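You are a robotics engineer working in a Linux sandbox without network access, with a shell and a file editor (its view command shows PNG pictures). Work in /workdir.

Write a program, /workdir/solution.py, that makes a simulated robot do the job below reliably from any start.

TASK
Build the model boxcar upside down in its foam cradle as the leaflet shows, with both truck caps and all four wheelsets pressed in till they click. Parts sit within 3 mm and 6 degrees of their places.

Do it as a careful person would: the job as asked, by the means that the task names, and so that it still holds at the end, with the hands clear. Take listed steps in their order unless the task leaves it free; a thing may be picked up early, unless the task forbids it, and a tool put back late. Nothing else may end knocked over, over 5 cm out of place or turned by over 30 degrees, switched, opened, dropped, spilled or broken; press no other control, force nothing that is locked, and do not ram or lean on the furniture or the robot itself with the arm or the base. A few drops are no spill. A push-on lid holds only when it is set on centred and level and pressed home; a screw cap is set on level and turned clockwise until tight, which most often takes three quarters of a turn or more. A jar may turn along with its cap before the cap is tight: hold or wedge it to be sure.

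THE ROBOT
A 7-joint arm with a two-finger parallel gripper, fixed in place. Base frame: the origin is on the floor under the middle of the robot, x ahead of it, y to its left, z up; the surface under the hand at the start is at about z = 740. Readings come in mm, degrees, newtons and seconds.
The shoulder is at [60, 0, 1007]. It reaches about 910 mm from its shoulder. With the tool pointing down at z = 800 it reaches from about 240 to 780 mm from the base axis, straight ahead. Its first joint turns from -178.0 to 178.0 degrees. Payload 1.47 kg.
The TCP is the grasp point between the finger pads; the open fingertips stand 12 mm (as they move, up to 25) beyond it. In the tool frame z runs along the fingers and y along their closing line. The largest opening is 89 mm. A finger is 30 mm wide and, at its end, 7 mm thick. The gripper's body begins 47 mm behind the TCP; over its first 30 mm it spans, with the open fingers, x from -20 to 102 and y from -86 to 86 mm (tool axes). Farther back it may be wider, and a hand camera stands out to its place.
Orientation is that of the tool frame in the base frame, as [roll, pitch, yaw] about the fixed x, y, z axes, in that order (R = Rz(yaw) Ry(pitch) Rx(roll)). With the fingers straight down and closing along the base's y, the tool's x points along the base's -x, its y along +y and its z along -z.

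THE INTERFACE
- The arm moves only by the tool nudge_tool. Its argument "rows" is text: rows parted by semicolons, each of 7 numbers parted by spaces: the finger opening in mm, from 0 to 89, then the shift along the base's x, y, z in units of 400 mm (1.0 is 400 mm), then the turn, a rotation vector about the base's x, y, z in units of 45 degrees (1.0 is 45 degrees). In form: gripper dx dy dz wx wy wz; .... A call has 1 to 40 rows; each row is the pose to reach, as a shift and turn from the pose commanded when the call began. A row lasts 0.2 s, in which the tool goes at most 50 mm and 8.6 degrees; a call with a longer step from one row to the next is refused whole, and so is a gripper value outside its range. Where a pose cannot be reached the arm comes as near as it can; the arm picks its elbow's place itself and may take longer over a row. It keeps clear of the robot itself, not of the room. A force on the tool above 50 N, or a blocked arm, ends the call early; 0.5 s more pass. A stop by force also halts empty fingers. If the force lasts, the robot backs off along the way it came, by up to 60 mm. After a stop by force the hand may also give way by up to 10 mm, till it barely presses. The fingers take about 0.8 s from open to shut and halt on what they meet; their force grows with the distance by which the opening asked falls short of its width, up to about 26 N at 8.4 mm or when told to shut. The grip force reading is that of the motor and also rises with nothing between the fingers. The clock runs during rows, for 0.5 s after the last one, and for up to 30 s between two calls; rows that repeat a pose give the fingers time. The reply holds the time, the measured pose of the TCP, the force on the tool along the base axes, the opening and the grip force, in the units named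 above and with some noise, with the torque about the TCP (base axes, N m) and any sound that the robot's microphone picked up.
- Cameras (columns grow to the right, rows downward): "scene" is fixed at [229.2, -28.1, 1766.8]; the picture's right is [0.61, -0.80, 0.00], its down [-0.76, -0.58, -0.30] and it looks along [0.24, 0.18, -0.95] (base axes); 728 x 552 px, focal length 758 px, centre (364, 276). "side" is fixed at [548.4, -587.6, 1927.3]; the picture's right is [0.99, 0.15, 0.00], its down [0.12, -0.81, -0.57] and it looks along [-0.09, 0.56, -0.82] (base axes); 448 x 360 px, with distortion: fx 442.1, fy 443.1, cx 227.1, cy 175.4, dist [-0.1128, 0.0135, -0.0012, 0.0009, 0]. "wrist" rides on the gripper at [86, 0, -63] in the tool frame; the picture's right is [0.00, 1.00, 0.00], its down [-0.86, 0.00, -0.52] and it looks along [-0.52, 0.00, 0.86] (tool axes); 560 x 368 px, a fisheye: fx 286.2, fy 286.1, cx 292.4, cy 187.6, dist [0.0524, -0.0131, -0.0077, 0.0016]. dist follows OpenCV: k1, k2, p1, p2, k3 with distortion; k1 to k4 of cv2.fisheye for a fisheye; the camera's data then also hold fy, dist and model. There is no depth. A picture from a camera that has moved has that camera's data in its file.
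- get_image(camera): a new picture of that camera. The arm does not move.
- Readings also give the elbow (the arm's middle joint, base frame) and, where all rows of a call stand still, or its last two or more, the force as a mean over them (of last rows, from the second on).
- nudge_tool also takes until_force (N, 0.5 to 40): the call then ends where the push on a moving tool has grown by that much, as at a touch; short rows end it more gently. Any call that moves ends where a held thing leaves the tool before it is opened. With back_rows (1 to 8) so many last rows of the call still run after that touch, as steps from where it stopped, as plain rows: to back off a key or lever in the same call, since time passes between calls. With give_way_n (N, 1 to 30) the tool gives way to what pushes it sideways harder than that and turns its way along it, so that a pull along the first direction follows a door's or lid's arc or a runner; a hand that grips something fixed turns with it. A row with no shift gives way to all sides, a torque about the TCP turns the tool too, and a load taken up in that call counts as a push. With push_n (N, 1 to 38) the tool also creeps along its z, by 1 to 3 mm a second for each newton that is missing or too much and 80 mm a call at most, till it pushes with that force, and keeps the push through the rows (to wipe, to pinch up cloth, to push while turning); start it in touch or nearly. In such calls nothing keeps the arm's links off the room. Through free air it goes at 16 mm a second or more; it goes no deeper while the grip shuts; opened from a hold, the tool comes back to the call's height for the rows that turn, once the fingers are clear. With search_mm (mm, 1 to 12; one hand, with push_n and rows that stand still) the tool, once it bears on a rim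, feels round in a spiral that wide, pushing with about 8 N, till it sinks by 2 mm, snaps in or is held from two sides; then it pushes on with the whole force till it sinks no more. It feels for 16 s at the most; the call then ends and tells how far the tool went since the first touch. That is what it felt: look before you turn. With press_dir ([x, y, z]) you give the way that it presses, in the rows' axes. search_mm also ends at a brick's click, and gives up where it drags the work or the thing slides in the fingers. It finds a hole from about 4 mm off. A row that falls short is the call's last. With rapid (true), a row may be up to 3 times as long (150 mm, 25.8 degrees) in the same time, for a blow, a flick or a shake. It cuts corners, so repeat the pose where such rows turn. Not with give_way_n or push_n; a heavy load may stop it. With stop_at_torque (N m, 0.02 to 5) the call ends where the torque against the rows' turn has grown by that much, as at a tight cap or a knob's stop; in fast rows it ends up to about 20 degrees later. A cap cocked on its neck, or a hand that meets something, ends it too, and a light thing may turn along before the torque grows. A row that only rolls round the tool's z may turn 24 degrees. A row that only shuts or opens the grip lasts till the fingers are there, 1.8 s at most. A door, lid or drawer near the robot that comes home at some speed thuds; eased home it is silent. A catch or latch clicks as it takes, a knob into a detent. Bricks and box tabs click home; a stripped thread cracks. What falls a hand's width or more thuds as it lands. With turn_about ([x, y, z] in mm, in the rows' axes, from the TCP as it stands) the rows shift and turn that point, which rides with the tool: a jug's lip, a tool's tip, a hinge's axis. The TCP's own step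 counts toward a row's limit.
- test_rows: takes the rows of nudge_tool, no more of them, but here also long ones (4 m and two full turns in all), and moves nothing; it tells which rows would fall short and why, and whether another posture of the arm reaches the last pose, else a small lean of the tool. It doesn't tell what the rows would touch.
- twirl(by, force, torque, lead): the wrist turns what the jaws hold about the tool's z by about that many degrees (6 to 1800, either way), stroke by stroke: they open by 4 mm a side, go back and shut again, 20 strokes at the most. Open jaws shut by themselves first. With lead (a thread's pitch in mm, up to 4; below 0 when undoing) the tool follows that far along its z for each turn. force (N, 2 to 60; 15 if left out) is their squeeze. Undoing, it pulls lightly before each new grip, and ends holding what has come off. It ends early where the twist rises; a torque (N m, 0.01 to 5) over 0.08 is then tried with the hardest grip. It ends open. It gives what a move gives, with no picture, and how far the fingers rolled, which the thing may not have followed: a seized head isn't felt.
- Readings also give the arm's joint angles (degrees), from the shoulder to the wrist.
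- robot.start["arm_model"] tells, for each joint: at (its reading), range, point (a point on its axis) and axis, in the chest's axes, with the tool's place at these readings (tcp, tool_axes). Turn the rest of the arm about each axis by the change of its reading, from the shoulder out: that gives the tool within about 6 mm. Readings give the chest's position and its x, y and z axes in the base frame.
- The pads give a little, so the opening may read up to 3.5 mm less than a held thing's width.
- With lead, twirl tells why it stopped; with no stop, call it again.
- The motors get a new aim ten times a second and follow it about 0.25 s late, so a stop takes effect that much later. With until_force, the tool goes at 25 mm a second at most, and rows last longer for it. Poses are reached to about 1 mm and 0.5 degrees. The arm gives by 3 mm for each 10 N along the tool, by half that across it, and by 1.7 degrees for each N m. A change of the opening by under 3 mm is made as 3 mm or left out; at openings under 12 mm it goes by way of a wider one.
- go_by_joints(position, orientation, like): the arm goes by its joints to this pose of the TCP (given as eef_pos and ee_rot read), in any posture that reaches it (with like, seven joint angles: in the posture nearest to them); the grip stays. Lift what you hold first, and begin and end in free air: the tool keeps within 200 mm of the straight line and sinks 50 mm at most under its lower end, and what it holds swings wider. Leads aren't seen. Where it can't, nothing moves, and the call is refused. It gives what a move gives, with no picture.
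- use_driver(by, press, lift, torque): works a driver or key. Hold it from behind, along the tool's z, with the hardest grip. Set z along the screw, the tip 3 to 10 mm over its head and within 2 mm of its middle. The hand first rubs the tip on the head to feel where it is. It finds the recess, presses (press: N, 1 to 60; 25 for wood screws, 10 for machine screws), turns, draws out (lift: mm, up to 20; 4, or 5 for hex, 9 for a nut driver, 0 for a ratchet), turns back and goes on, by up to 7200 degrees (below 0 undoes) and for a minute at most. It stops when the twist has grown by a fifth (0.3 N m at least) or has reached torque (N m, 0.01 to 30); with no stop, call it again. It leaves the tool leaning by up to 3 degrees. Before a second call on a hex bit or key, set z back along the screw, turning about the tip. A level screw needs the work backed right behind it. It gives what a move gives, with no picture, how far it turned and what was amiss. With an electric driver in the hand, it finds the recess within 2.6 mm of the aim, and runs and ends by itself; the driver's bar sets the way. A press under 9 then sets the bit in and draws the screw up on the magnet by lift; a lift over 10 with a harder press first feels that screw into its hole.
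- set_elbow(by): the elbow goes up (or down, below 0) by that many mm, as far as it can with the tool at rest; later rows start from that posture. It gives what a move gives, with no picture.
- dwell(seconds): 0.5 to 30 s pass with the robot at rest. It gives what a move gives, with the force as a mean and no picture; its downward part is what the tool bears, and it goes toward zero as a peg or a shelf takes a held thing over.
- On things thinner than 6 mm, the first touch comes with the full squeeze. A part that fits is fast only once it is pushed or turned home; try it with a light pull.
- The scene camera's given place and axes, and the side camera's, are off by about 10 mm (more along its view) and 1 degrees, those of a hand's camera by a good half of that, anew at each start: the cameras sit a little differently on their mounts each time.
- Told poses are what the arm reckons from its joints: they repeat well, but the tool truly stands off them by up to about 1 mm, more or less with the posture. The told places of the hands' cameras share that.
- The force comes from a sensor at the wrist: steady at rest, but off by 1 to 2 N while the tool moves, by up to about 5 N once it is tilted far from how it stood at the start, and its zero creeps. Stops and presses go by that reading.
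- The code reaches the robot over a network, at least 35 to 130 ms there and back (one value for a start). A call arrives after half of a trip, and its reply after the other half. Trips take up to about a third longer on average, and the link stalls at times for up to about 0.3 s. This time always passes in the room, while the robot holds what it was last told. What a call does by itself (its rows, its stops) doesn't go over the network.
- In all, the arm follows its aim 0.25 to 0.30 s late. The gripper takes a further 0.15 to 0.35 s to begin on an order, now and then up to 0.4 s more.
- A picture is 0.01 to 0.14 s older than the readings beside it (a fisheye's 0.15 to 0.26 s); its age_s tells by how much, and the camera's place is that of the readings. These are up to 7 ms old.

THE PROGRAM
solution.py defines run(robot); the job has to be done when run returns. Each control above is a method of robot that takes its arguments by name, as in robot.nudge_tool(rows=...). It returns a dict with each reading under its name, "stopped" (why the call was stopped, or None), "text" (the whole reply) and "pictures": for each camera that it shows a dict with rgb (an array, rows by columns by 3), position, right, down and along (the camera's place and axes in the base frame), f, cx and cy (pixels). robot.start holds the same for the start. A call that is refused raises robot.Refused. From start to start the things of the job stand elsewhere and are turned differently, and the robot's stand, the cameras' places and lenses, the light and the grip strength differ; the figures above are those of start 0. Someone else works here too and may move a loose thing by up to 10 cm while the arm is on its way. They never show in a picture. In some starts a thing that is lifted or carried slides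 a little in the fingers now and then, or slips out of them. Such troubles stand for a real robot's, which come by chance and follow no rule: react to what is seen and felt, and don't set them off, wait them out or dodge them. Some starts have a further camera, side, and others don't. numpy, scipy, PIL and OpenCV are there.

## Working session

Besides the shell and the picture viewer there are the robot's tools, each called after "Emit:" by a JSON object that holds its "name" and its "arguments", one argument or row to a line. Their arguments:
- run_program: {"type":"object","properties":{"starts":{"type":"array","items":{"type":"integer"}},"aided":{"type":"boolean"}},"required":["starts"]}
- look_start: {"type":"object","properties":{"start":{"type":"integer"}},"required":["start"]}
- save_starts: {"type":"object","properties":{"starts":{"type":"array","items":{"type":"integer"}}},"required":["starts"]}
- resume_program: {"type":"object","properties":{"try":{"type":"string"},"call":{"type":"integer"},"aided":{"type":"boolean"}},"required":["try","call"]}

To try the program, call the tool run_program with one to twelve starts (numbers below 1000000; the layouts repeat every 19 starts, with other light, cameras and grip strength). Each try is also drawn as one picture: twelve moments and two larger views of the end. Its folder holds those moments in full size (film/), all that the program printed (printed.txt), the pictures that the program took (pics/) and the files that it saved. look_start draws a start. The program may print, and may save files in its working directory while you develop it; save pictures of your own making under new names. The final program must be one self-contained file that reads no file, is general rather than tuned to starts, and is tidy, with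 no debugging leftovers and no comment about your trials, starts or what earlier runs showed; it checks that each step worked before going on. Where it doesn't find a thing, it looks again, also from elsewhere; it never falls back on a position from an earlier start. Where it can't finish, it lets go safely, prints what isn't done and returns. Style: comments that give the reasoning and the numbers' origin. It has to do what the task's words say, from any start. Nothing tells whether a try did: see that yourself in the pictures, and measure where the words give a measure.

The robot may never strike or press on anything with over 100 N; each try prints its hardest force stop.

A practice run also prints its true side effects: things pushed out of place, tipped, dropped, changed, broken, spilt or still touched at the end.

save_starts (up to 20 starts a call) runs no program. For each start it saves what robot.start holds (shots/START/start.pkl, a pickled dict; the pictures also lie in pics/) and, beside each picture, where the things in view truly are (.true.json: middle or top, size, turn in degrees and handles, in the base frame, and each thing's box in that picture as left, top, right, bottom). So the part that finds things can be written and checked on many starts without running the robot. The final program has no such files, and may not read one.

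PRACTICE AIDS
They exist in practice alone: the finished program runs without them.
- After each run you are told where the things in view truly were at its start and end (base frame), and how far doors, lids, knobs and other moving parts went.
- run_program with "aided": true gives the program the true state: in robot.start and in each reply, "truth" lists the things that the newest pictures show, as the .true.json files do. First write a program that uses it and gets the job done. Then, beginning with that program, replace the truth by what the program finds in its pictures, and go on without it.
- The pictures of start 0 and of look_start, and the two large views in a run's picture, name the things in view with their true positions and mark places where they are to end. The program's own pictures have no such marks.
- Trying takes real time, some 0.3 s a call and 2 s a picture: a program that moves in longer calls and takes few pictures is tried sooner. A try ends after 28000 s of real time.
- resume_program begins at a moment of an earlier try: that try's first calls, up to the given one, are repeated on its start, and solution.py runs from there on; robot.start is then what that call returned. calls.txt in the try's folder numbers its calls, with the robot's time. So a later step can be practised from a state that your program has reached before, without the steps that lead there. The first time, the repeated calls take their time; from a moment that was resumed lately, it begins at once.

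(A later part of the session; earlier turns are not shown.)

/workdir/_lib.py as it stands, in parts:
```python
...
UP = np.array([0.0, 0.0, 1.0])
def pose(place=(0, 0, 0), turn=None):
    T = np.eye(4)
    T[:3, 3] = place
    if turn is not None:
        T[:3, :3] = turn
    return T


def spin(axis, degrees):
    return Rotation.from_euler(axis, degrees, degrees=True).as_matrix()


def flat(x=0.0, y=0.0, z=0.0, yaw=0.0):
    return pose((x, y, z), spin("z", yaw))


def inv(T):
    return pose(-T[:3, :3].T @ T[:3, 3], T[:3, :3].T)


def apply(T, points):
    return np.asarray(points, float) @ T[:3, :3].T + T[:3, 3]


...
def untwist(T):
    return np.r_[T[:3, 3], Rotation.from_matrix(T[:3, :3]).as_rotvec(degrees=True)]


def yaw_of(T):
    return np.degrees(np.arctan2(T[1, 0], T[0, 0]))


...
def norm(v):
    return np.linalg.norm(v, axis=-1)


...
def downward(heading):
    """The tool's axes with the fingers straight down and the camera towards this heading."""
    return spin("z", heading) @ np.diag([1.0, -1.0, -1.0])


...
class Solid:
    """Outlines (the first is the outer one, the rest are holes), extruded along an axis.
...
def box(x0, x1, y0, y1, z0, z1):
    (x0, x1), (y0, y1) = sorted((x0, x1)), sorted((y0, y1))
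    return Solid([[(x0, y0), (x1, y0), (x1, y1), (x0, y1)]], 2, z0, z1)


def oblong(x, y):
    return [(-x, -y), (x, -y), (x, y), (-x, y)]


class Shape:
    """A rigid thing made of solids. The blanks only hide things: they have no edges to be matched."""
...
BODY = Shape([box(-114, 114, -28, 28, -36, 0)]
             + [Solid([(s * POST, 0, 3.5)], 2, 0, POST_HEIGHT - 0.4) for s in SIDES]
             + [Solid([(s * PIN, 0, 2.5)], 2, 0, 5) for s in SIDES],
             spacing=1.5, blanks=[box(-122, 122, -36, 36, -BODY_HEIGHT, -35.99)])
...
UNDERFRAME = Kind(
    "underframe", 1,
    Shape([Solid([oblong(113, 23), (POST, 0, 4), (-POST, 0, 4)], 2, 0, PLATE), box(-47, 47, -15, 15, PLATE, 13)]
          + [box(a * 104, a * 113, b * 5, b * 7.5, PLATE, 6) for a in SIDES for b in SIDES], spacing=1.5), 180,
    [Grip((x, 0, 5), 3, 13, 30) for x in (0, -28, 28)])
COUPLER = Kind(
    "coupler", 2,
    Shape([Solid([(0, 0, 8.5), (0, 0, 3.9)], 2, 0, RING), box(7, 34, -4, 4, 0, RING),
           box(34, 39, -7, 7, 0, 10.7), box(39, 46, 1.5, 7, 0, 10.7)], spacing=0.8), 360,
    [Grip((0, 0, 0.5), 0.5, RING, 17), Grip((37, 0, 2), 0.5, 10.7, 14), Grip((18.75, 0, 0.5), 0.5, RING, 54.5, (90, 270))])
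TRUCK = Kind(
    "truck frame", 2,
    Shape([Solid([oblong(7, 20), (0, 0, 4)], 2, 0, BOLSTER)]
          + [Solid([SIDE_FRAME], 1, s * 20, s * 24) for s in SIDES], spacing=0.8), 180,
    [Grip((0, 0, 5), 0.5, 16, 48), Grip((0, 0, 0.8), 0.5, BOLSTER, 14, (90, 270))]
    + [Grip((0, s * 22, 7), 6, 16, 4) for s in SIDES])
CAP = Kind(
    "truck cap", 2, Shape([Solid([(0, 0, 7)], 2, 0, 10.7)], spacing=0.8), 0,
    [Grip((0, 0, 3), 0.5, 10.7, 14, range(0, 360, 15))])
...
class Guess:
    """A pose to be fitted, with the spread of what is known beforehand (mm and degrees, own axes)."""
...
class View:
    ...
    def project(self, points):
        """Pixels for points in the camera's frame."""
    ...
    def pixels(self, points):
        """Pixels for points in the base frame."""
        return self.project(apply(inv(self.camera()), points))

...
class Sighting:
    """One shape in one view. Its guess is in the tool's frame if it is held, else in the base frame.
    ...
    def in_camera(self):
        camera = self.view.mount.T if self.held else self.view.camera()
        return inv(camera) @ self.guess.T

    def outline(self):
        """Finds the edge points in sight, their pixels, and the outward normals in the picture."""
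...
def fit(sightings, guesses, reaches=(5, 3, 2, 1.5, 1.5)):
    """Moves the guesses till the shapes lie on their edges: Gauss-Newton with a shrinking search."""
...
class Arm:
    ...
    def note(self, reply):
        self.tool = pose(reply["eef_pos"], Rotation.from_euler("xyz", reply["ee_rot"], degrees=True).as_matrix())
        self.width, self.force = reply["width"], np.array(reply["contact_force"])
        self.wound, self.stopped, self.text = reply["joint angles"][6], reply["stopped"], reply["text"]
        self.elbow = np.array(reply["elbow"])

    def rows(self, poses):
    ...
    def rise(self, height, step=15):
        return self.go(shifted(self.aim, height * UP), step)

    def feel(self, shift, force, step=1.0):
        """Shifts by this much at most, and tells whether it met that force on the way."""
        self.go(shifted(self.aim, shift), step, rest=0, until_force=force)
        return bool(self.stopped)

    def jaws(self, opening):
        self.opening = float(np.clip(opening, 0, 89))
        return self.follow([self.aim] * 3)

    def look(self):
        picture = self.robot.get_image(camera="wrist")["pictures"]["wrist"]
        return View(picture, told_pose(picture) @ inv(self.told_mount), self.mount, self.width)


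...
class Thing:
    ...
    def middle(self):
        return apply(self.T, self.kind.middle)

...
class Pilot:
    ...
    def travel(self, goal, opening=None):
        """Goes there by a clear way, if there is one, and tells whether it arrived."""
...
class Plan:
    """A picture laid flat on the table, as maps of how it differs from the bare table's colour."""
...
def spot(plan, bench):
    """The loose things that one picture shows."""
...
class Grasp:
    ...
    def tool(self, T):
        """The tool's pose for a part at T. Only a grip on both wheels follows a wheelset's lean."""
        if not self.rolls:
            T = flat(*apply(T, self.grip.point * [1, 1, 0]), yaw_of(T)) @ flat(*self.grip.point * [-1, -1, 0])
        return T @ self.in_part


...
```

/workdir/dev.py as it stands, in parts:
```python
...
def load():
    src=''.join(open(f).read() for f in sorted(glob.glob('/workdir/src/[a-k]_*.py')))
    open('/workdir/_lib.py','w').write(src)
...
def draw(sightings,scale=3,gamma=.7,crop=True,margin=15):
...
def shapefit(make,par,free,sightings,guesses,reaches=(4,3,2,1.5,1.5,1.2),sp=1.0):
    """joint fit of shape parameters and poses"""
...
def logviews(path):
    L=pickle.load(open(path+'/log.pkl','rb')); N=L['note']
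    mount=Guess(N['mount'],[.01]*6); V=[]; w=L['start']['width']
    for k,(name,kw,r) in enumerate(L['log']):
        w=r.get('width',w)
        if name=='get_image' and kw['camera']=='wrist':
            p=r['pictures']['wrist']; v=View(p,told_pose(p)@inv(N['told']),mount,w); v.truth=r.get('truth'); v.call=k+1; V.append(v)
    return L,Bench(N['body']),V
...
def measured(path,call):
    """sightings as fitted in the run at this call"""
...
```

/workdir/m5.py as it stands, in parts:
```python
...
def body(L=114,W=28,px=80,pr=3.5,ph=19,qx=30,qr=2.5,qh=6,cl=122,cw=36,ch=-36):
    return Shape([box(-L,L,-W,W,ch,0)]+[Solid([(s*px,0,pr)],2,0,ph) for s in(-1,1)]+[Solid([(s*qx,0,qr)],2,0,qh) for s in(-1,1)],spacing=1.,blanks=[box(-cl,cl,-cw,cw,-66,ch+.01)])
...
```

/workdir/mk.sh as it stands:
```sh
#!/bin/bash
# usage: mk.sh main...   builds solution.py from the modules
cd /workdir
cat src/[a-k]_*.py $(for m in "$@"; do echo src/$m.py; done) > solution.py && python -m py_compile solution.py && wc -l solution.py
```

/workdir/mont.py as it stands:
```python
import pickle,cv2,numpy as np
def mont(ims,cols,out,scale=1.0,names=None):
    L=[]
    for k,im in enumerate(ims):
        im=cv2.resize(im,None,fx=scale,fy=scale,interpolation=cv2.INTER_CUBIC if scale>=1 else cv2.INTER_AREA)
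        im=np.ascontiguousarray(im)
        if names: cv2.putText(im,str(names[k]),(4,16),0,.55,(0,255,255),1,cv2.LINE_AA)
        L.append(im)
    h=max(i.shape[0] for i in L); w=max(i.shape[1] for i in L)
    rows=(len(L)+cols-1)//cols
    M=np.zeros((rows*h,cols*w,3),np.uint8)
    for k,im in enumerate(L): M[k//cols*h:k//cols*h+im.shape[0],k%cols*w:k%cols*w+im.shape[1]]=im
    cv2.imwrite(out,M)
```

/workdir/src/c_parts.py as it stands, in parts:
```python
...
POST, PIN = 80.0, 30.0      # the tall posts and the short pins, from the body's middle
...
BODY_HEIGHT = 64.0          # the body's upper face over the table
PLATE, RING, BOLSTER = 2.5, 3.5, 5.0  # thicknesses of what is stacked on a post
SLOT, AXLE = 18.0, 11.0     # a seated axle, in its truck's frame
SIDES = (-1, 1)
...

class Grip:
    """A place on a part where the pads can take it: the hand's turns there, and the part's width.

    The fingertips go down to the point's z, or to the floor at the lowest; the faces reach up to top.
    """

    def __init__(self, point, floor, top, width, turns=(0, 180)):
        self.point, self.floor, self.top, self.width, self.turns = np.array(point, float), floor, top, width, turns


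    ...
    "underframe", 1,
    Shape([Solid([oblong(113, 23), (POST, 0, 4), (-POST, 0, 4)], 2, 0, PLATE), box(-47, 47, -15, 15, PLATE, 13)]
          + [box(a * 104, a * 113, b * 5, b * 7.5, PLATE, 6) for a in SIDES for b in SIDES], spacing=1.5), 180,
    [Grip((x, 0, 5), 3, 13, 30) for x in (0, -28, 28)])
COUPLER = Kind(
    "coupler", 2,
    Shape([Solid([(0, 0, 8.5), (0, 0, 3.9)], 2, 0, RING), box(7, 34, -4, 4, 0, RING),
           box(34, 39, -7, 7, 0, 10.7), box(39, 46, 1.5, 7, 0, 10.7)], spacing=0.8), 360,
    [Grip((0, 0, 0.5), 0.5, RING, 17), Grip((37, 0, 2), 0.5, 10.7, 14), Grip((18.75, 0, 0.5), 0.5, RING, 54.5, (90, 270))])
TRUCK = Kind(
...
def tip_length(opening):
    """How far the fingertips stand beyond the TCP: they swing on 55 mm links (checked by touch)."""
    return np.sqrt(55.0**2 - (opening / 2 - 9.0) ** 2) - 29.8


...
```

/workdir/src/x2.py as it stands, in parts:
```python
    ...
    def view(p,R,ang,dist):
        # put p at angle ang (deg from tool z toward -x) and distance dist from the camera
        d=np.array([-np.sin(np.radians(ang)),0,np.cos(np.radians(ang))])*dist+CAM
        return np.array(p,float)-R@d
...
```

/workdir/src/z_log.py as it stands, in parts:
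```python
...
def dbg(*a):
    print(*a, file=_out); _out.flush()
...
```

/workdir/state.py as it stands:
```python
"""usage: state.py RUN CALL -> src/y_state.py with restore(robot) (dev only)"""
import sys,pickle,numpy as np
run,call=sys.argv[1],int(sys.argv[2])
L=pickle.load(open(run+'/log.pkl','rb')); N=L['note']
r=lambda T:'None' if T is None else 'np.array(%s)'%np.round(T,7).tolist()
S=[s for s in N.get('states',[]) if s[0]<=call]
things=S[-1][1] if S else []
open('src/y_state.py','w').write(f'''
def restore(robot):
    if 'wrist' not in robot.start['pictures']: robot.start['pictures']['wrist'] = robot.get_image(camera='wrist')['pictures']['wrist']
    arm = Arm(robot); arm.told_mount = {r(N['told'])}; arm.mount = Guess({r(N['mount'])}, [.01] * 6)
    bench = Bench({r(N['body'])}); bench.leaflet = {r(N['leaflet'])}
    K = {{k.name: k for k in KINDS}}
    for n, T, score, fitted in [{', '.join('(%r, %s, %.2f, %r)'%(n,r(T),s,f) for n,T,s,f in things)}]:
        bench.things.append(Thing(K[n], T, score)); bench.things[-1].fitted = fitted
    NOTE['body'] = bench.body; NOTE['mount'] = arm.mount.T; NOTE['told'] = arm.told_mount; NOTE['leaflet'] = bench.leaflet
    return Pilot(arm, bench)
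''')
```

View /workdir/v/a.png

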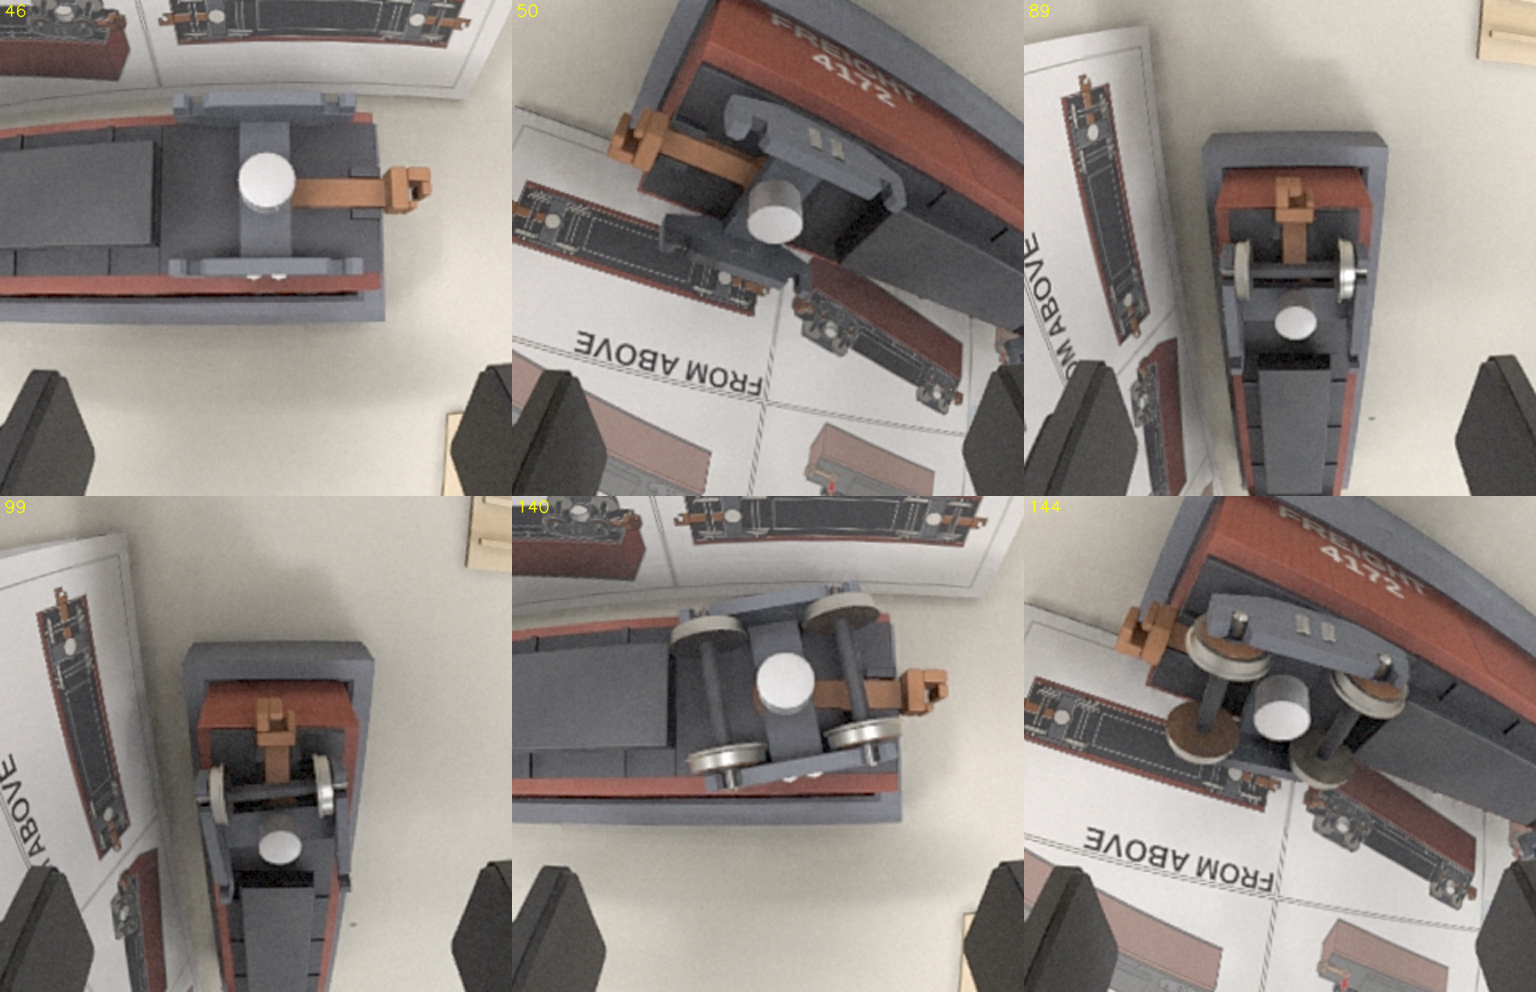

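```bash
cd /workdir && python - <<'E'
from dev import *
L,b,V=logviews('runs/010_start15'); V={v.call:v for v in V}
use=[V[k] for k in (42,46,50,54,58)]
for v in use: v.slack=Guess(np.eye(4),[.5,.5,.5,.1,.1,.1])
G=dict(body=(BODY,Guess(b.body,[1e-3]*6)),under=(UNDERFRAME.shape,Guess(b.body,[.5,.5,1,.01,.01,.3])),
 coupler=(COUPLER.shape,Guess(b.body@flat(80,0,3),[.5,.5,2,.01,1,2])),truck=(TRUCK.shape,Guess(b.body@flat(80,0,7),[.5,.5,2,.5,.5,3])),cap=(CAP.shape,Guess(b.body@flat(80,0,12.6),[.5,.5,2,.01,.01,.01])))
SS=[]
for v in use:
    S=[Sighting(v,*G[k]) for k in G]
    for s in S: s.screens=[o for o in S if o is not s]
    SS.append(S)
fit(sum(SS,[]),[g for _,g in G.values()]+[v.slack for v in use],(4,3,2,1.5,1.5,1.2))
for k,(s,g) in G.items(): print(k,untwist(inv(b.body)@g.T))
for v in use: print(untwist(v.slack.T))
ims=[]
for S in SS[1:]:
    uv=S[0].view.pixels(apply(b.body,(95,0,10))); x,y=(uv*5).astype(int)
    im=draw(S,5,.6,False); ims.append(im[max(0,y-300):y+300,max(0,x-380):x+380])
mont(ims,2,'v/a.png')
pickle.dump({k:g.T for k,(s,g) in G.items()},open('g.pkl','wb'))
E
```

```text
body [-0.  0. -0.  0.  0.  0.]
under [ 0.58  0.28  1.1   0.    0.   -0.05]
coupler [80.35  0.15  4.34  0.    1.38 -0.07]
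truck [79.81  0.17  7.5   0.06 -0.27 -0.27]
cap [80.19  0.04 12.62  0.    0.    0.  ]
[-0.2   0.6   0.06 -0.09  0.08 -0.03]
[-0.65 -0.28 -0.39 -0.09 -0.02 -0.04]
[ 0.39  0.2  -0.49 -0.06  0.02  0.02]
[-0.42  0.34 -0.31 -0.1   0.01 -0.06]
[-0.08  0.55 -0.1  -0.11  0.1  -0.07]
```

View /workdir/v/a.png

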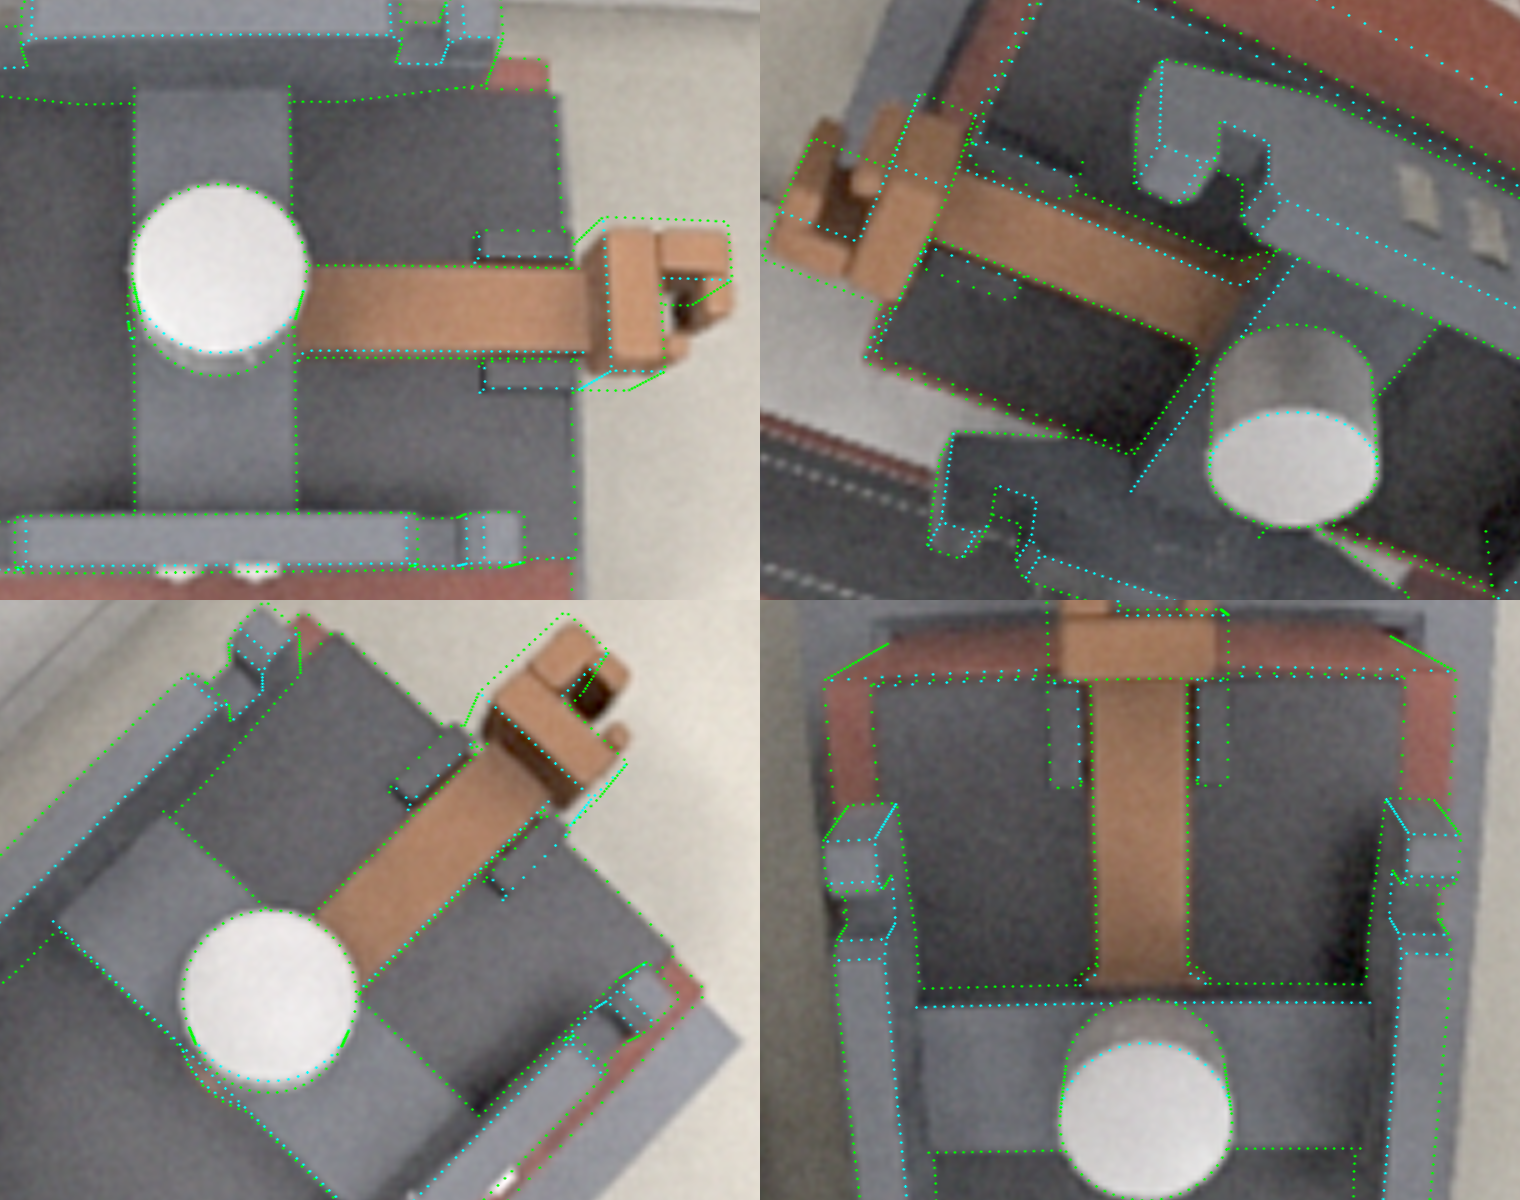

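```bash
cd /workdir && cat > m6.py <<'E'
from dev import *
L,b,V=logviews('runs/010_start15'); V={v.call:v for v in V}
L8,b8,V8=logviews('runs/008_start15'); V8={v.call:v for v in V8}
def coupler(R,r,t,w,x0,x1,hw,H,x2,yp,xh,yh,Hh,xs,ys,Hs):
    return Shape([Solid([(0,0,R),(0,0,r)],2,0,t),box(7,x0,-w,w,0,t),box(x0,x1,-hw,hw,0,H),box(x1,x2,yp,hw,0,H),box(xh,x2,yh,yp,0,Hh),box(x1,xs,-hw,ys,0,Hs)],spacing=.8)
par=dict(R=8.5,r=4,t=3.6,w=4,x0=34.5,x1=39,hw=6,H=10,x2=45.5,yp=2,xh=43,yh=-1.5,Hh=8,xs=42,ys=-3.7,Hs=8)
C=coupler(**par)
use=[V[k] for k in (42,46,50,54,58)]
for v in use: v.slack=Guess(np.eye(4),[.5,.5,.5,.1,.1,.1])
g0=pickle.load(open('g.pkl','rb'))
G=dict(body=(BODY,Guess(b.body,[1e-3]*6)),coupler=(C,Guess(b.body@flat(80.2,0.1,3.8),[.5,.5,.5,.01,.01,2])),truck=(TRUCK.shape,Guess(g0['truck'],[.5,.5,2,.5,.5,3])),cap=(CAP.shape,Guess(g0['cap'],[.5,.5,2,.01,.01,.01])))
under=Guess(g0['under'],[1]*6)
SS=[]
for v in use:
    S=[Sighting(v,*G[k]) for k in G]
    for s,k in zip(S,G): s.screens=[o for o in S if o is not s]+[Sighting(v,UNDERFRAME.shape,Guess(b.body@flat(.5,.3,1),[1]*6))]; s.vary=k=='coupler'
    SS.append(S)
gs=[g for _,g in G.values()]+[v.slack for v in use]
extra=[]
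for k in (90,117):
    v=V8[k]; st=[t for t in spot(Plan(v,b8),b8) if t.kind is COUPLER]; t=min(st,key=lambda t:norm(t.middle()-v.tool[:3,3]))
    g=Guess(t.T,[2,2,.5,.01,.01,3]); extra.append([Sighting(v,C,g)]); gs.append(g)
for k in (108,130):
    s=measured(L8,k)[-1]; T=s.guess.T; s.guess=Guess(pose(T[:3,3],spin('z',yaw_of(T))@np.diag([1,-1,-1])),[2,1,1,.01,.3,3]); s.screens=[]; extra.append([s]); gs.append(s.guess)
S=sum(SS+extra,[])
for i in range(2): par=shapefit(coupler,par,list(par),S,gs,reaches=(3,2,1.5,1.5,1.2))
for k,(s,g) in G.items(): print(k,untwist(inv(b.body)@g.T))
for S in extra: print(S[0].guess.T[:3,3])
ims=[]
for S in SS[1:]+extra:
    s=S[1] if len(S)>1 else S[0]; s.outline()
    uv=s.view.project(apply(s.in_camera(),(38,0,5))); x,y=(uv*6).astype(int)
    a=draw([s],6,.6,False); ims.append(a[max(0,y-190):y+190,max(0,x-190):x+190])
mont(ims,4,'v/a.png')
E
python m6.py 2>&1 | grep -v count
```

```text
rms 0.33 R=8.56(0.05) r=3.68(0.07) t=3.17(0.11) w=4.00(1.00) x0=34.42(0.10) x1=39.19(0.11) hw=6.00(1.00) H=10.05(0.14) x2=46.09(0.09) yp=2.16(0.08) xh=43.26(0.12) yh=-1.85(0.07) Hh=9.77(0.24) xs=41.53(0.12) ys=-3.74(0.10) Hs=8.31(0.39)
rms 0.329 R=8.59(0.05) r=3.68(0.07) t=3.11(0.11) w=4.00(1.00) x0=34.41(0.10) x1=39.23(0.11) hw=6.00(1.00) H=10.03(0.14) x2=46.09(0.09) yp=2.09(0.10) xh=43.34(0.12) yh=-1.86(0.07) Hh=10.03(0.23) xs=41.53(0.11) ys=-3.68(0.09) Hs=9.79(0.30)
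body [ 0.  0. -0.  0.  0.  0.]
coupler [80.36  0.09  4.18  0.   -0.    0.07]
truck [79.8   0.18  7.33  0.21 -0.27 -0.28]
cap [80.17  0.05 12.42  0.    0.    0.  ]
[359.07 411.28 739.69]
[400.01 321.39 740.02]
[-0.44  0.39 25.2 ]
[-0.56  0.5  25.12]
```

View /workdir/v/a.png

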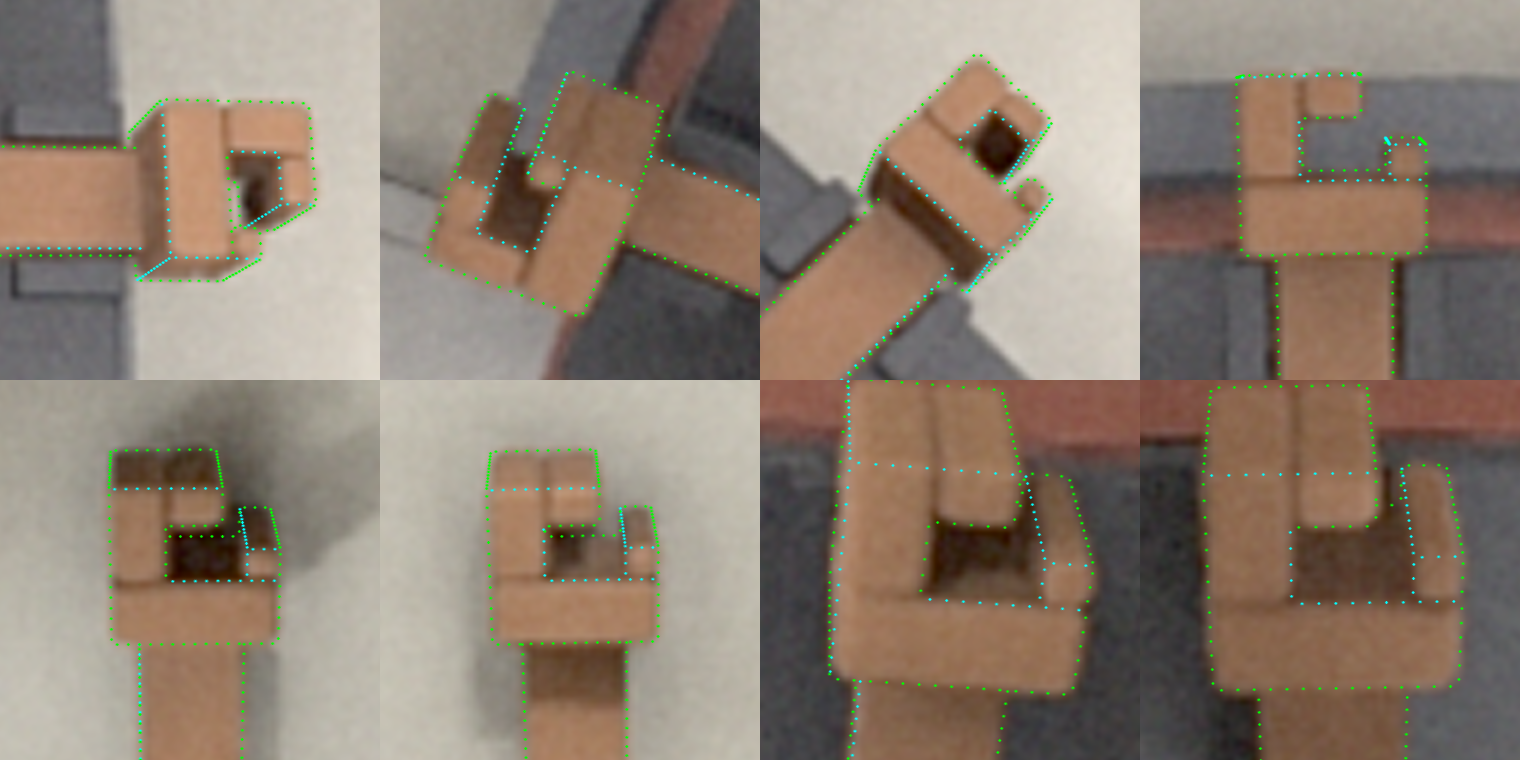

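```bash
cd /workdir && python - <<'E'
s=open('src/c_parts.py').read()
s=s.replace("PLATE, RING, BOLSTER = 2.5, 3.5, 5.0","PLATE, RING, BOLSTER = 4.0, 3.0, 5.0")
s=s.replace('''Shape([Solid([(0, 0, 8.5), (0, 0, 3.9)], 2, 0, RING), box(7, 34, -4, 4, 0, RING),
           box(34, 39, -7, 7, 0, 10.7), box(39, 46, 1.5, 7, 0, 10.7)], spacing=0.8), 360,''','''Shape([Solid([(0, 0, 8.5), (0, 0, 3.9)], 2, 0, RING), box(7, 34.4, -4, 4, 0, RING),
           Solid([KNUCKLE], 2, 0, 10)], spacing=0.8), 360,''')
s=s.replace('''

class Grip:''','''
KNUCKLE = [(34.4, -6), (41.5, -6), (41.5, -3.7), (39.2, -3.7), (39.2, 2.1), (43.3, 2.1), (43.3, -1.9),
           (46, -1.9), (46, 6), (34.4, 6)]


class Grip:''')
s=s.replace("Grip((37, 0, 2), 0.5, 10.7, 14)","Grip((38, 0, 2), 0.5, 10, 12)")
open('src/c_parts.py','w').write(s)
E
cat > m7.py <<'E'
from dev import *
L,b,V=logviews('runs/010_start15'); V={v.call:v for v in V}
L8,b8,V8=logviews('runs/008_start15'); V8={v.call:v for v in V8}
def under(a,w,t,hx,hy,H,r0,r1,ry0,ry1,rh,r):
    return Shape([Solid([oblong(a,w),(80,0,r),(-80,0,r)],2,0,t),box(-hx,hx,-hy,hy,t,H)]+[box(p*r0,p*r1,q*ry0,q*ry1,t,rh) for p in SIDES for q in SIDES],spacing=1.45)
par=dict(a=113.5,w=23,t=3.8,hx=47,hy=15,H=13,r0=104.5,r1=113.2,ry0=4.7,ry1=7.4,rh=7,r=4)
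U=under(**par)
use=[V[k] for k in (42,46,50,54,58)]+[V8[86]]
for v in use: v.slack=Guess(np.eye(4),[.5,.5,.5,.1,.1,.1])
g0=pickle.load(open('g.pkl','rb'))
def cap(R,H): return Shape([Solid([(0,0,R)],2,0,H)],spacing=.8)
G=dict(body=(BODY,Guess(b.body,[1e-3]*6)),under=(U,Guess(b.body,[.5,.5,.01,.01,.01,.3])),coupler=(COUPLER.shape,Guess(b.body@flat(80.3,0.1,4),[.5,.5,.5,.01,.01,2])),truck=(TRUCK.shape,Guess(g0['truck'],[.5,.5,2,.5,.5,3])),cap=(CAP.shape,Guess(g0['cap'],[.5,.5,2,.01,.01,.01])))
SS=[]
u2=Guess(b.body,[.5,.5,.01,.01,.01,.3])
for v in use:
    ks=list(G) if v is not use[-1] else ['body','under']
    S=[Sighting(v,*G[k]) for k in ks]
    if v is use[-1]: S[1].guess=u2
    for s,k in zip(S,ks): s.screens=[o for o in S if o is not s]; s.vary=k=='under'
    SS.append(S)
gs=[g for _,g in G.values()]+[v.slack for v in use]+[u2]
t=[t for t in spot(Plan(V8[64],b8),b8) if t.kind is UNDERFRAME][0]; g=Guess(t.T,[2,2,.3,.01,.01,2]); gs.append(g)
for k in (64,55,28,25): 
  if k in V8:
    v=V8[k]; v.slack=Guess(np.eye(4),[.5,.5,.5,.1,.1,.1]); gs.append(v.slack); SS.append([Sighting(v,U,g)])
S=sum(SS,[])
for i in range(2): par=shapefit(under,par,list(par),S,gs,reaches=(3,2,1.5,1.5,1.2))
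for k,(s,g) in G.items(): print(k,untwist(inv(b.body)@g.T))
mont([draw(S,2,.6,False) for S in (SS[2],SS[6])],1,'v/a.png')
E
python m7.py 2>&1 | grep -v count
```

```text
Traceback (most recent call last):
  File "/workdir/m7.py", line 8, in <module>
    use=[V[k] for k in (42,46,50,54,58)]+[V8[86]]
                                          ~~^^^^
KeyError: 86
```

View /workdir/v/a.png

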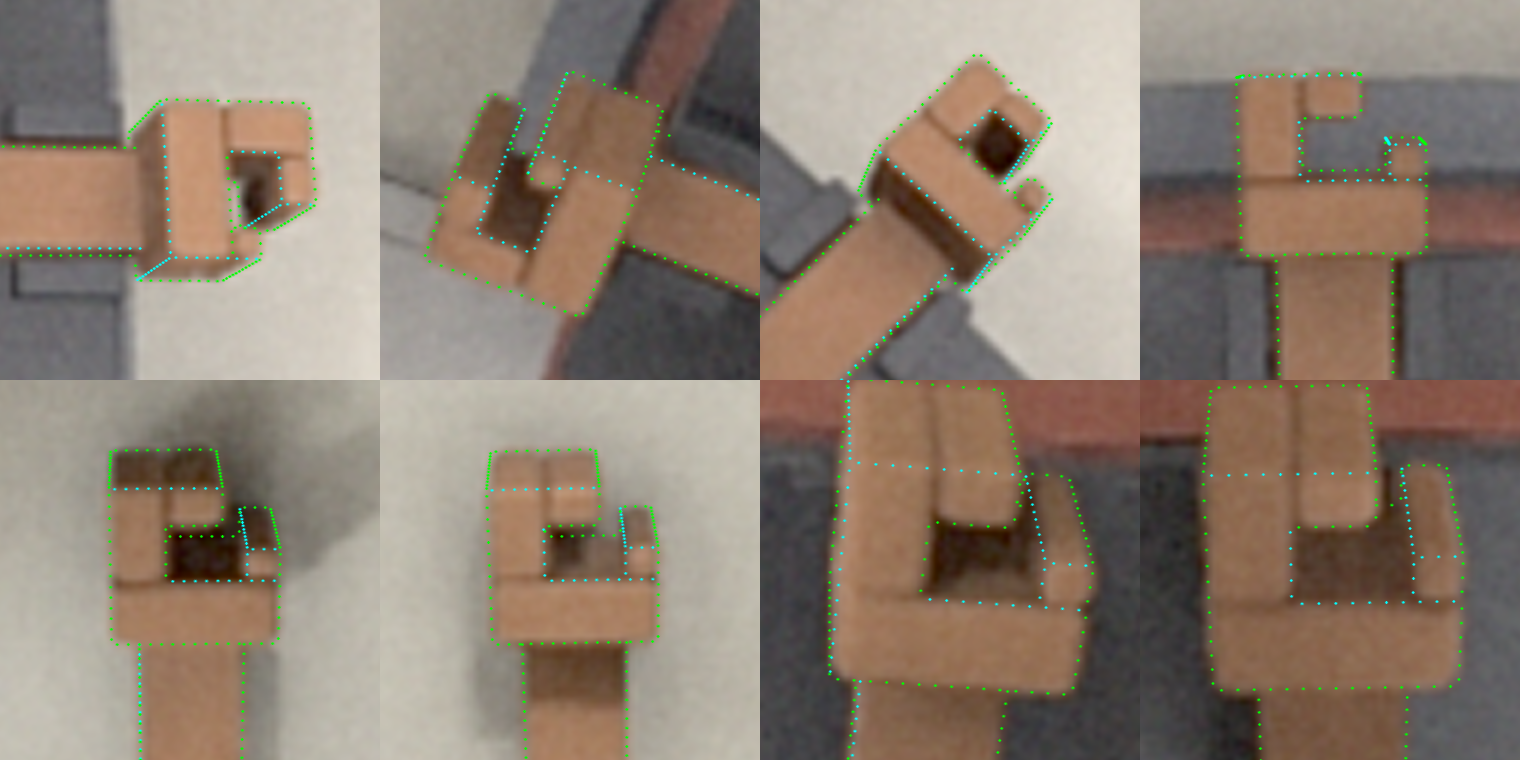

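```bash
cd /workdir && sed -i 's/V8\[86\]/V8[87]/' m7.py && python m7.py 2>&1 | grep -v count
```

```text
rms 0.326 a=113.64(0.13) w=23.08(0.03) t=3.26(0.11) hx=48.22(0.09) hy=14.86(0.03) H=12.71(0.11) r0=104.67(0.17) r1=113.51(0.18) ry0=4.16(0.10) ry1=7.51(0.08) rh=6.79(0.18) r=3.16(0.25)
rms 0.325 a=113.66(0.13) w=23.08(0.03) t=3.26(0.11) hx=48.27(0.09) hy=14.86(0.03) H=12.67(0.11) r0=104.75(0.18) r1=113.61(0.19) ry0=3.86(0.16) ry1=7.50(0.08) rh=6.72(0.22) r=3.06(0.25)
body [-0.  0. -0. -0.  0.  0.]
under [-0.02  0.35  0.    0.   -0.   -0.04]
coupler [80.41  0.08  3.95  0.   -0.    0.08]
truck [79.78  0.21  7.03  0.3  -0.26 -0.3 ]
cap [80.16  0.06 12.13  0.    0.    0.  ]
```

```bash
cd /workdir && python - <<'E'
s=open('src/c_parts.py').read()
s=s.replace("PLATE, RING, BOLSTER = 4.0, 3.0, 5.0","PLATE, RING, BOLSTER = 3.7, 3.3, 5.0")
s=s.replace("Shape([Solid([oblong(113, 23), (POST, 0, 4), (-POST, 0, 4)], 2, 0, PLATE), box(-47, 47, -15, 15, PLATE, 13)]","Shape([Solid([oblong(113.7, 23), (POST, 0, 4), (-POST, 0, 4)], 2, 0, PLATE), box(-48.2, 48.2, -15, 15, PLATE, 13)]")
s=s.replace("box(a * 104, a * 113, b * 5, b * 7.5, PLATE, 6)","box(a * 104.7, a * 113.7, b * 4.6, b * 7.5, PLATE, 7)")
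s=s.replace("Grip((x, 0, 5), 3, 13, 30)","Grip((x, 0, 6), 4.3, 13, 30)")
open('src/c_parts.py','w').write(s)
E
sed -n 300,312p runs/010_start15/calls.txt; python state.py runs/010_start15 89; cat > src/y4.py <<'E'
def tail(arm): return [l for l in arm.text.split('\n') if not l.split(':')[0] in ('time_s','eef_pos','ee_rot','contact_force','wrist_torque','width','gripper_force','joint angles','elbow','chest position','chest axes') and 'joints allow' not in l]
def run(robot):
    pilot = restore(robot); arm, bench = pilot.arm, pilot.bench
    def press(x, top, forces, stop):
        pilot.travel(bench.body @ pose((x, 0, 32 + tip_length(0)), downward(0)), 0)
        arm.feel(-16 * UP, 2)
        dbg('touch', x, round(arm.tool[2, 3] - tip_length(0) - bench.body[2, 3], 1))
        for f in forces:
            t0 = robot.log[-1][2]['time_s']
            r = robot.nudge_tool(rows=arm.rows([arm.aim] * 4), push_n=f); arm.note(r)
            dbg(f, round(r['time_s'] - t0, 1), (inv(bench.body) @ arm.tool)[:3, 3] - tip_length(0) * UP, arm.force, tail(arm))
            if stop in arm.text: break
        for _ in range(4):
            arm.note(robot.nudge_tool(rows='0 0 0 0.005 0 0 0; 0 0 0 0.005 0 0 0'))
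            dbg('up 2', (inv(bench.body) @ arm.tool)[:3, 3] - tip_length(0) * UP, arm.force, tail(arm))
        arm.aim = arm.tool; arm.rise(40); arm.jaws(80); arm.look()
    press(80 + 18 + 4, 20, range(6, 26), 'pop')
    press(80, 23, range(6, 26), 'snap')
    press(80 + 18 + 4, 20, range(6, 14), 'snap')
    press(-80, 23, range(6, 26), 'snap')
E
./mk.sh y_state y4 z_log
```

```text
300 517.5 s nudge_tool
301 518.5 s nudge_tool
302 518.6 s get_image
303 520.6 s nudge_tool
304 523.6 s nudge_tool
305 525.2 s nudge_tool
306 526.5 s nudge_tool
307 528.5 s nudge_tool
308 528.6 s get_image
309 528.7 s test_rows
310 530.6 s nudge_tool
311 534.7 s nudge_tool
312 537.2 s nudge_tool
1555 solution.py
```

Emit:
{"name": "resume_program", "arguments": {
  "try": "010_start15",
  "call": 308
}}

```text
start 15: the program ran to its end; ended at 623 s after 73 calls; force stops 0; side effects: none; picture: runs/011_start15/film.png
truly, at the start (base frame, mm): steel weight middle [570.0, 407.0, 744.0], turned 17.0 degrees; underframe middle [425.0, 79.0, 746.0], turned -77.0 degrees; knuckle coupler middle [378.0, 410.0, 745.0], turned -1.0 degrees; truck frame middle [651.0, -243.0, 748.0], turned -1.0 degrees; knuckle coupler middle [385.0, 333.0, 745.0], turned 139.0 degrees; truck frame middle [601.0, -155.0, 748.0], turned 155.0 degrees; truck cap middle [459.0, 444.0, 745.0], turned 33.0 degrees; wheelset middle [506.0, -227.0, 750.0], turned 88.0 degrees; wheelset middle [378.0, -111.0, 750.0], turned -163.0 degrees; truck cap middle [401.0, 267.0, 745.0], turned 133.0 degrees; wheelset middle [512.0, -137.0, 750.0], turned 66.0 degrees; wheelset middle [392.0, -241.0, 750.0], turned -147.0 degrees; boxcar body middle [540.0, 90.0, 785.0], turned -90.0 degrees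; wheelset holder middle [430.0, -160.0, 743.0], turned -90.0 degrees; boxcar leaflet middle [668.0, 120.0, 885.0], turned -90.0 degrees; medium stone pier middle [520.0, -355.0, 782.0], turned -90.0 degrees
truly, at the end (base frame, mm): underframe middle [541.0, 90.0, 810.0], turned 90.0 degrees; knuckle coupler middle [541.0, 189.0, 813.0], turned 90.0 degrees; truck frame middle [541.0, 10.0, 819.0], turned 90.0 degrees; knuckle coupler middle [541.0, -9.0, 813.0], turned -90.0 degrees; truck frame middle [541.0, 170.0, 819.0], turned -90.0 degrees; truck cap middle [541.0, 10.0, 822.0], turned 29.0 degrees; wheelset middle [506.0, -227.0, 750.0], turned 88.0 degrees; wheelset middle [541.0, -8.0, 822.0], turned 90.0 degrees; truck cap middle [541.0, 170.0, 822.0], turned 87.0 degrees; wheelset middle [512.0, -137.0, 750.0], turned 66.0 degrees; wheelset middle [392.0, -241.0, 750.0], turned -147.0 degrees; boxcar leaflet middle [669.0, 123.0, 885.0], turned -90.0 degrees; boxcar body middle [541.0, 90.0, 785.0], turned -90.0 degrees; wheelset holder middle [430.0, -160.0, 743.0], turned -90.0 degrees
cpu 0 calls 73 pics 4
```

```bash
cd /workdir && sed -e 's/np.float64//g' runs/011_start15/dev.txt | cut -c1-200
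```

```text
touch 102 22.2
6 1.3 [102.76   0.01  19.6 ] [-2.2 -1.   5.9] ['mean force: [-1.89, -0.7, 4.35]']
7 1.4 [102.76   0.11  19.5 ] [-2.8 -1.   7.4] ['mean force: [-2.64, -1.07, 6.95]']
8 1.4 [102.76   0.31  19.3 ] [-3.8 -1.2  9.4] ['mean force: [-2.9, -1.11, 7.83]']
9 1.4 [102.56   0.61  19.3 ] [-3.7 -1.2  9.6] ['mean force: [-3.59, -1.16, 9.08]']
10 1.4 [102.56   0.71  19.3 ] [-3.6 -1.2  9.5] ['mean force: [-3.62, -1.12, 9.46]']
11 1.4 [102.56   0.91  19.1 ] [-4.5 -1.1 11.4] ['mean force: [-4.37, -1.22, 11.03]']
12 1.4 [102.76   1.11  18.9 ] [-4.4 -0.5 12.8] ['mean force: [-4.31, -1.02, 11.61]']
13 1.4 [103.06   1.11  18.7 ] [-4.  -0.6 12.5] ['mean force: [-4.22, -0.55, 12.54]']
14 1.4 [103.06   1.21  18.4 ] [-4.2 -1.4 14.2] ['mean force: [-4.17, -1.17, 13.81]', 'heard: snap']
15 1.4 [102.86   1.21  18.3 ] [-4.4 -1.1 14.6] ['mean force: [-4.28, -1.14, 14.22]']
16 1.4 [102.76   1.21  18.4 ] [-4.7 -1.2 14.7] ['mean force: [-4.96, -1.18, 15.61]']
17 1.4 [102.86   1.41  18.2 ] [-6.2 -1.2 18.4] ['mean force: [-5.69, -1.28, 17.19]']
18 1.4 [102.86   1.41  18.2 ] [-6.4 -1.2 18.6] ['mean force: [-6.18, -1.23, 18.15]']
19 1.4 [102.86   1.51  18.2 ] [-6.2 -1.2 18.6] ['mean force: [-6.34, -1.21, 18.6]']
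20 1.4 [103.56   1.71  15.7 ] [-4.6 -2.1 13.7] ['mean force: [-6.45, -1.35, 18.96]', 'heard: pop']
up 2 [103.56   1.71  15.7 ] [-2.5 -1.2 10.1] []
up 2 [103.46   1.61  16.1 ] [-1.1 -1.   6.7] []
up 2 [103.16   1.31  16.9 ] [ 0.1 -1.   4.3] []
up 2 [102.86   0.81  17.5 ] [ 0.5 -0.9  2.3] []
touch 80 24.3
6 1.4 [79.16 -0.4  24.  ] [-0.7  0.   5.5] ['mean force: [-1.24, 0.14, 5.01]']
7 1.4 [79.16 -0.4  23.9 ] [-1.2 -0.1  7. ] ['mean force: [-1.2, -0.03, 6.77]']
8 1.4 [79.06 -0.3  23.9 ] [-1.6 -0.1  7.6] ['mean force: [-1.63, -0.07, 7.77]']
9 1.4 [79.06 -0.2  23.8 ] [-2.3 -0.1  9.2] ['mean force: [-2.19, -0.07, 8.87]']
10 1.4 [78.86 -0.3  23.2 ] [-2.6 -0.2  8.3] ['mean force: [-2.52, -0.11, 8.9]', 'heard: snap']
up 2 [78.86 -0.3  23.3 ] [-2.   0.6  6.1] []
up 2 [78.96 -0.4  23.4 ] [0.6 1.3 2.4] []
up 2 [79.56 -1.2  24.4 ] [-0.3 -0.1 -0.1] []
up 2 [79.46 -1.3  26.5 ] [-0.4  0.1 -0.4] []
touch 102 22.8
6 1.4 [102.96   0.41  19.5 ] [-2.6 -2.2  6. ] ['mean force: [-1.46, -1.26, 3.57]']
7 1.4 [102.96   0.51  19.5 ] [-1.9 -1.2  6.2] ['mean force: [-2.22, -1.61, 6.08]']
8 1.4 [103.16   0.61  19.3 ] [-2.6 -1.1  7.8] ['mean force: [-2.71, -1.16, 7.88]']
9 1.4 [103.06   0.61  19.2 ] [-2.3 -1.9  8.4] ['mean force: [-2.77, -1.36, 8.57]']
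10 1.4 [103.26   0.81  19.  ] [-3.5 -1.1  9.8] ['mean force: [-3.31, -1.29, 9.53]']
11 1.4 [103.06   1.11  18.6 ] [-3.5 -2.1 11.3] ['mean force: [-3.42, -2.04, 10.92]']
12 1.4 [103.06   1.11  18.6 ] [-3.5 -2.1 11.3] ['mean force: [-3.46, -2.07, 11.3]']
13 1.4 [103.06   1.21  18.5 ] [-3.8 -1.9 12.1] ['mean force: [-4.14, -1.99, 12.84]']
up 2 [102.96   1.11  18.7 ] [-3.  -1.8 10.2] []
up 2 [102.86   0.71  19.5 ] [-2.  -1.1  6.1] []
up 2 [102.66   0.61  19.9 ] [-0.6 -0.9  3. ] []
up 2 [102.26   0.51  20.3 ] [ 0.2 -1.1  0.5] []
touch -80 24.5
6 1.3 [-80.84  -0.17  24.3 ] [-0.5  0.3  5. ] ['mean force: [-0.7, 0.08, 4.41]']
7 1.4 [-80.84   0.03  24.2 ] [-1.4  0.1  6.8] ['mean force: [-1.35, 0.07, 6.75]']
8 1.4 [-80.84   0.13  24.2 ] [-1.9  0.   7.3] ['mean force: [-1.94, -0.04, 7.91]']
9 1.4 [-80.94   0.23  24.1 ] [-2.4 -0.1  8.8] ['mean force: [-2.38, -0.14, 8.7]']
10 1.4 [-81.14   0.23  23.  ] [-3.4 -0.2  9.5] ['mean force: [-3.16, -0.24, 9.3]', 'heard: snap']
up 2 [-81.14   0.13  23.1 ] [-1.1  0.4  5.2] []
up 2 [-80.84  -0.17  23.2 ] [1.  1.2 2.2] []
up 2 [-80.44  -0.37  24.  ] [-0.2  0.   0. ] []
up 2 [-80.64  -0.17  26.4 ] [-0.2  0.1 -0.2] []
```

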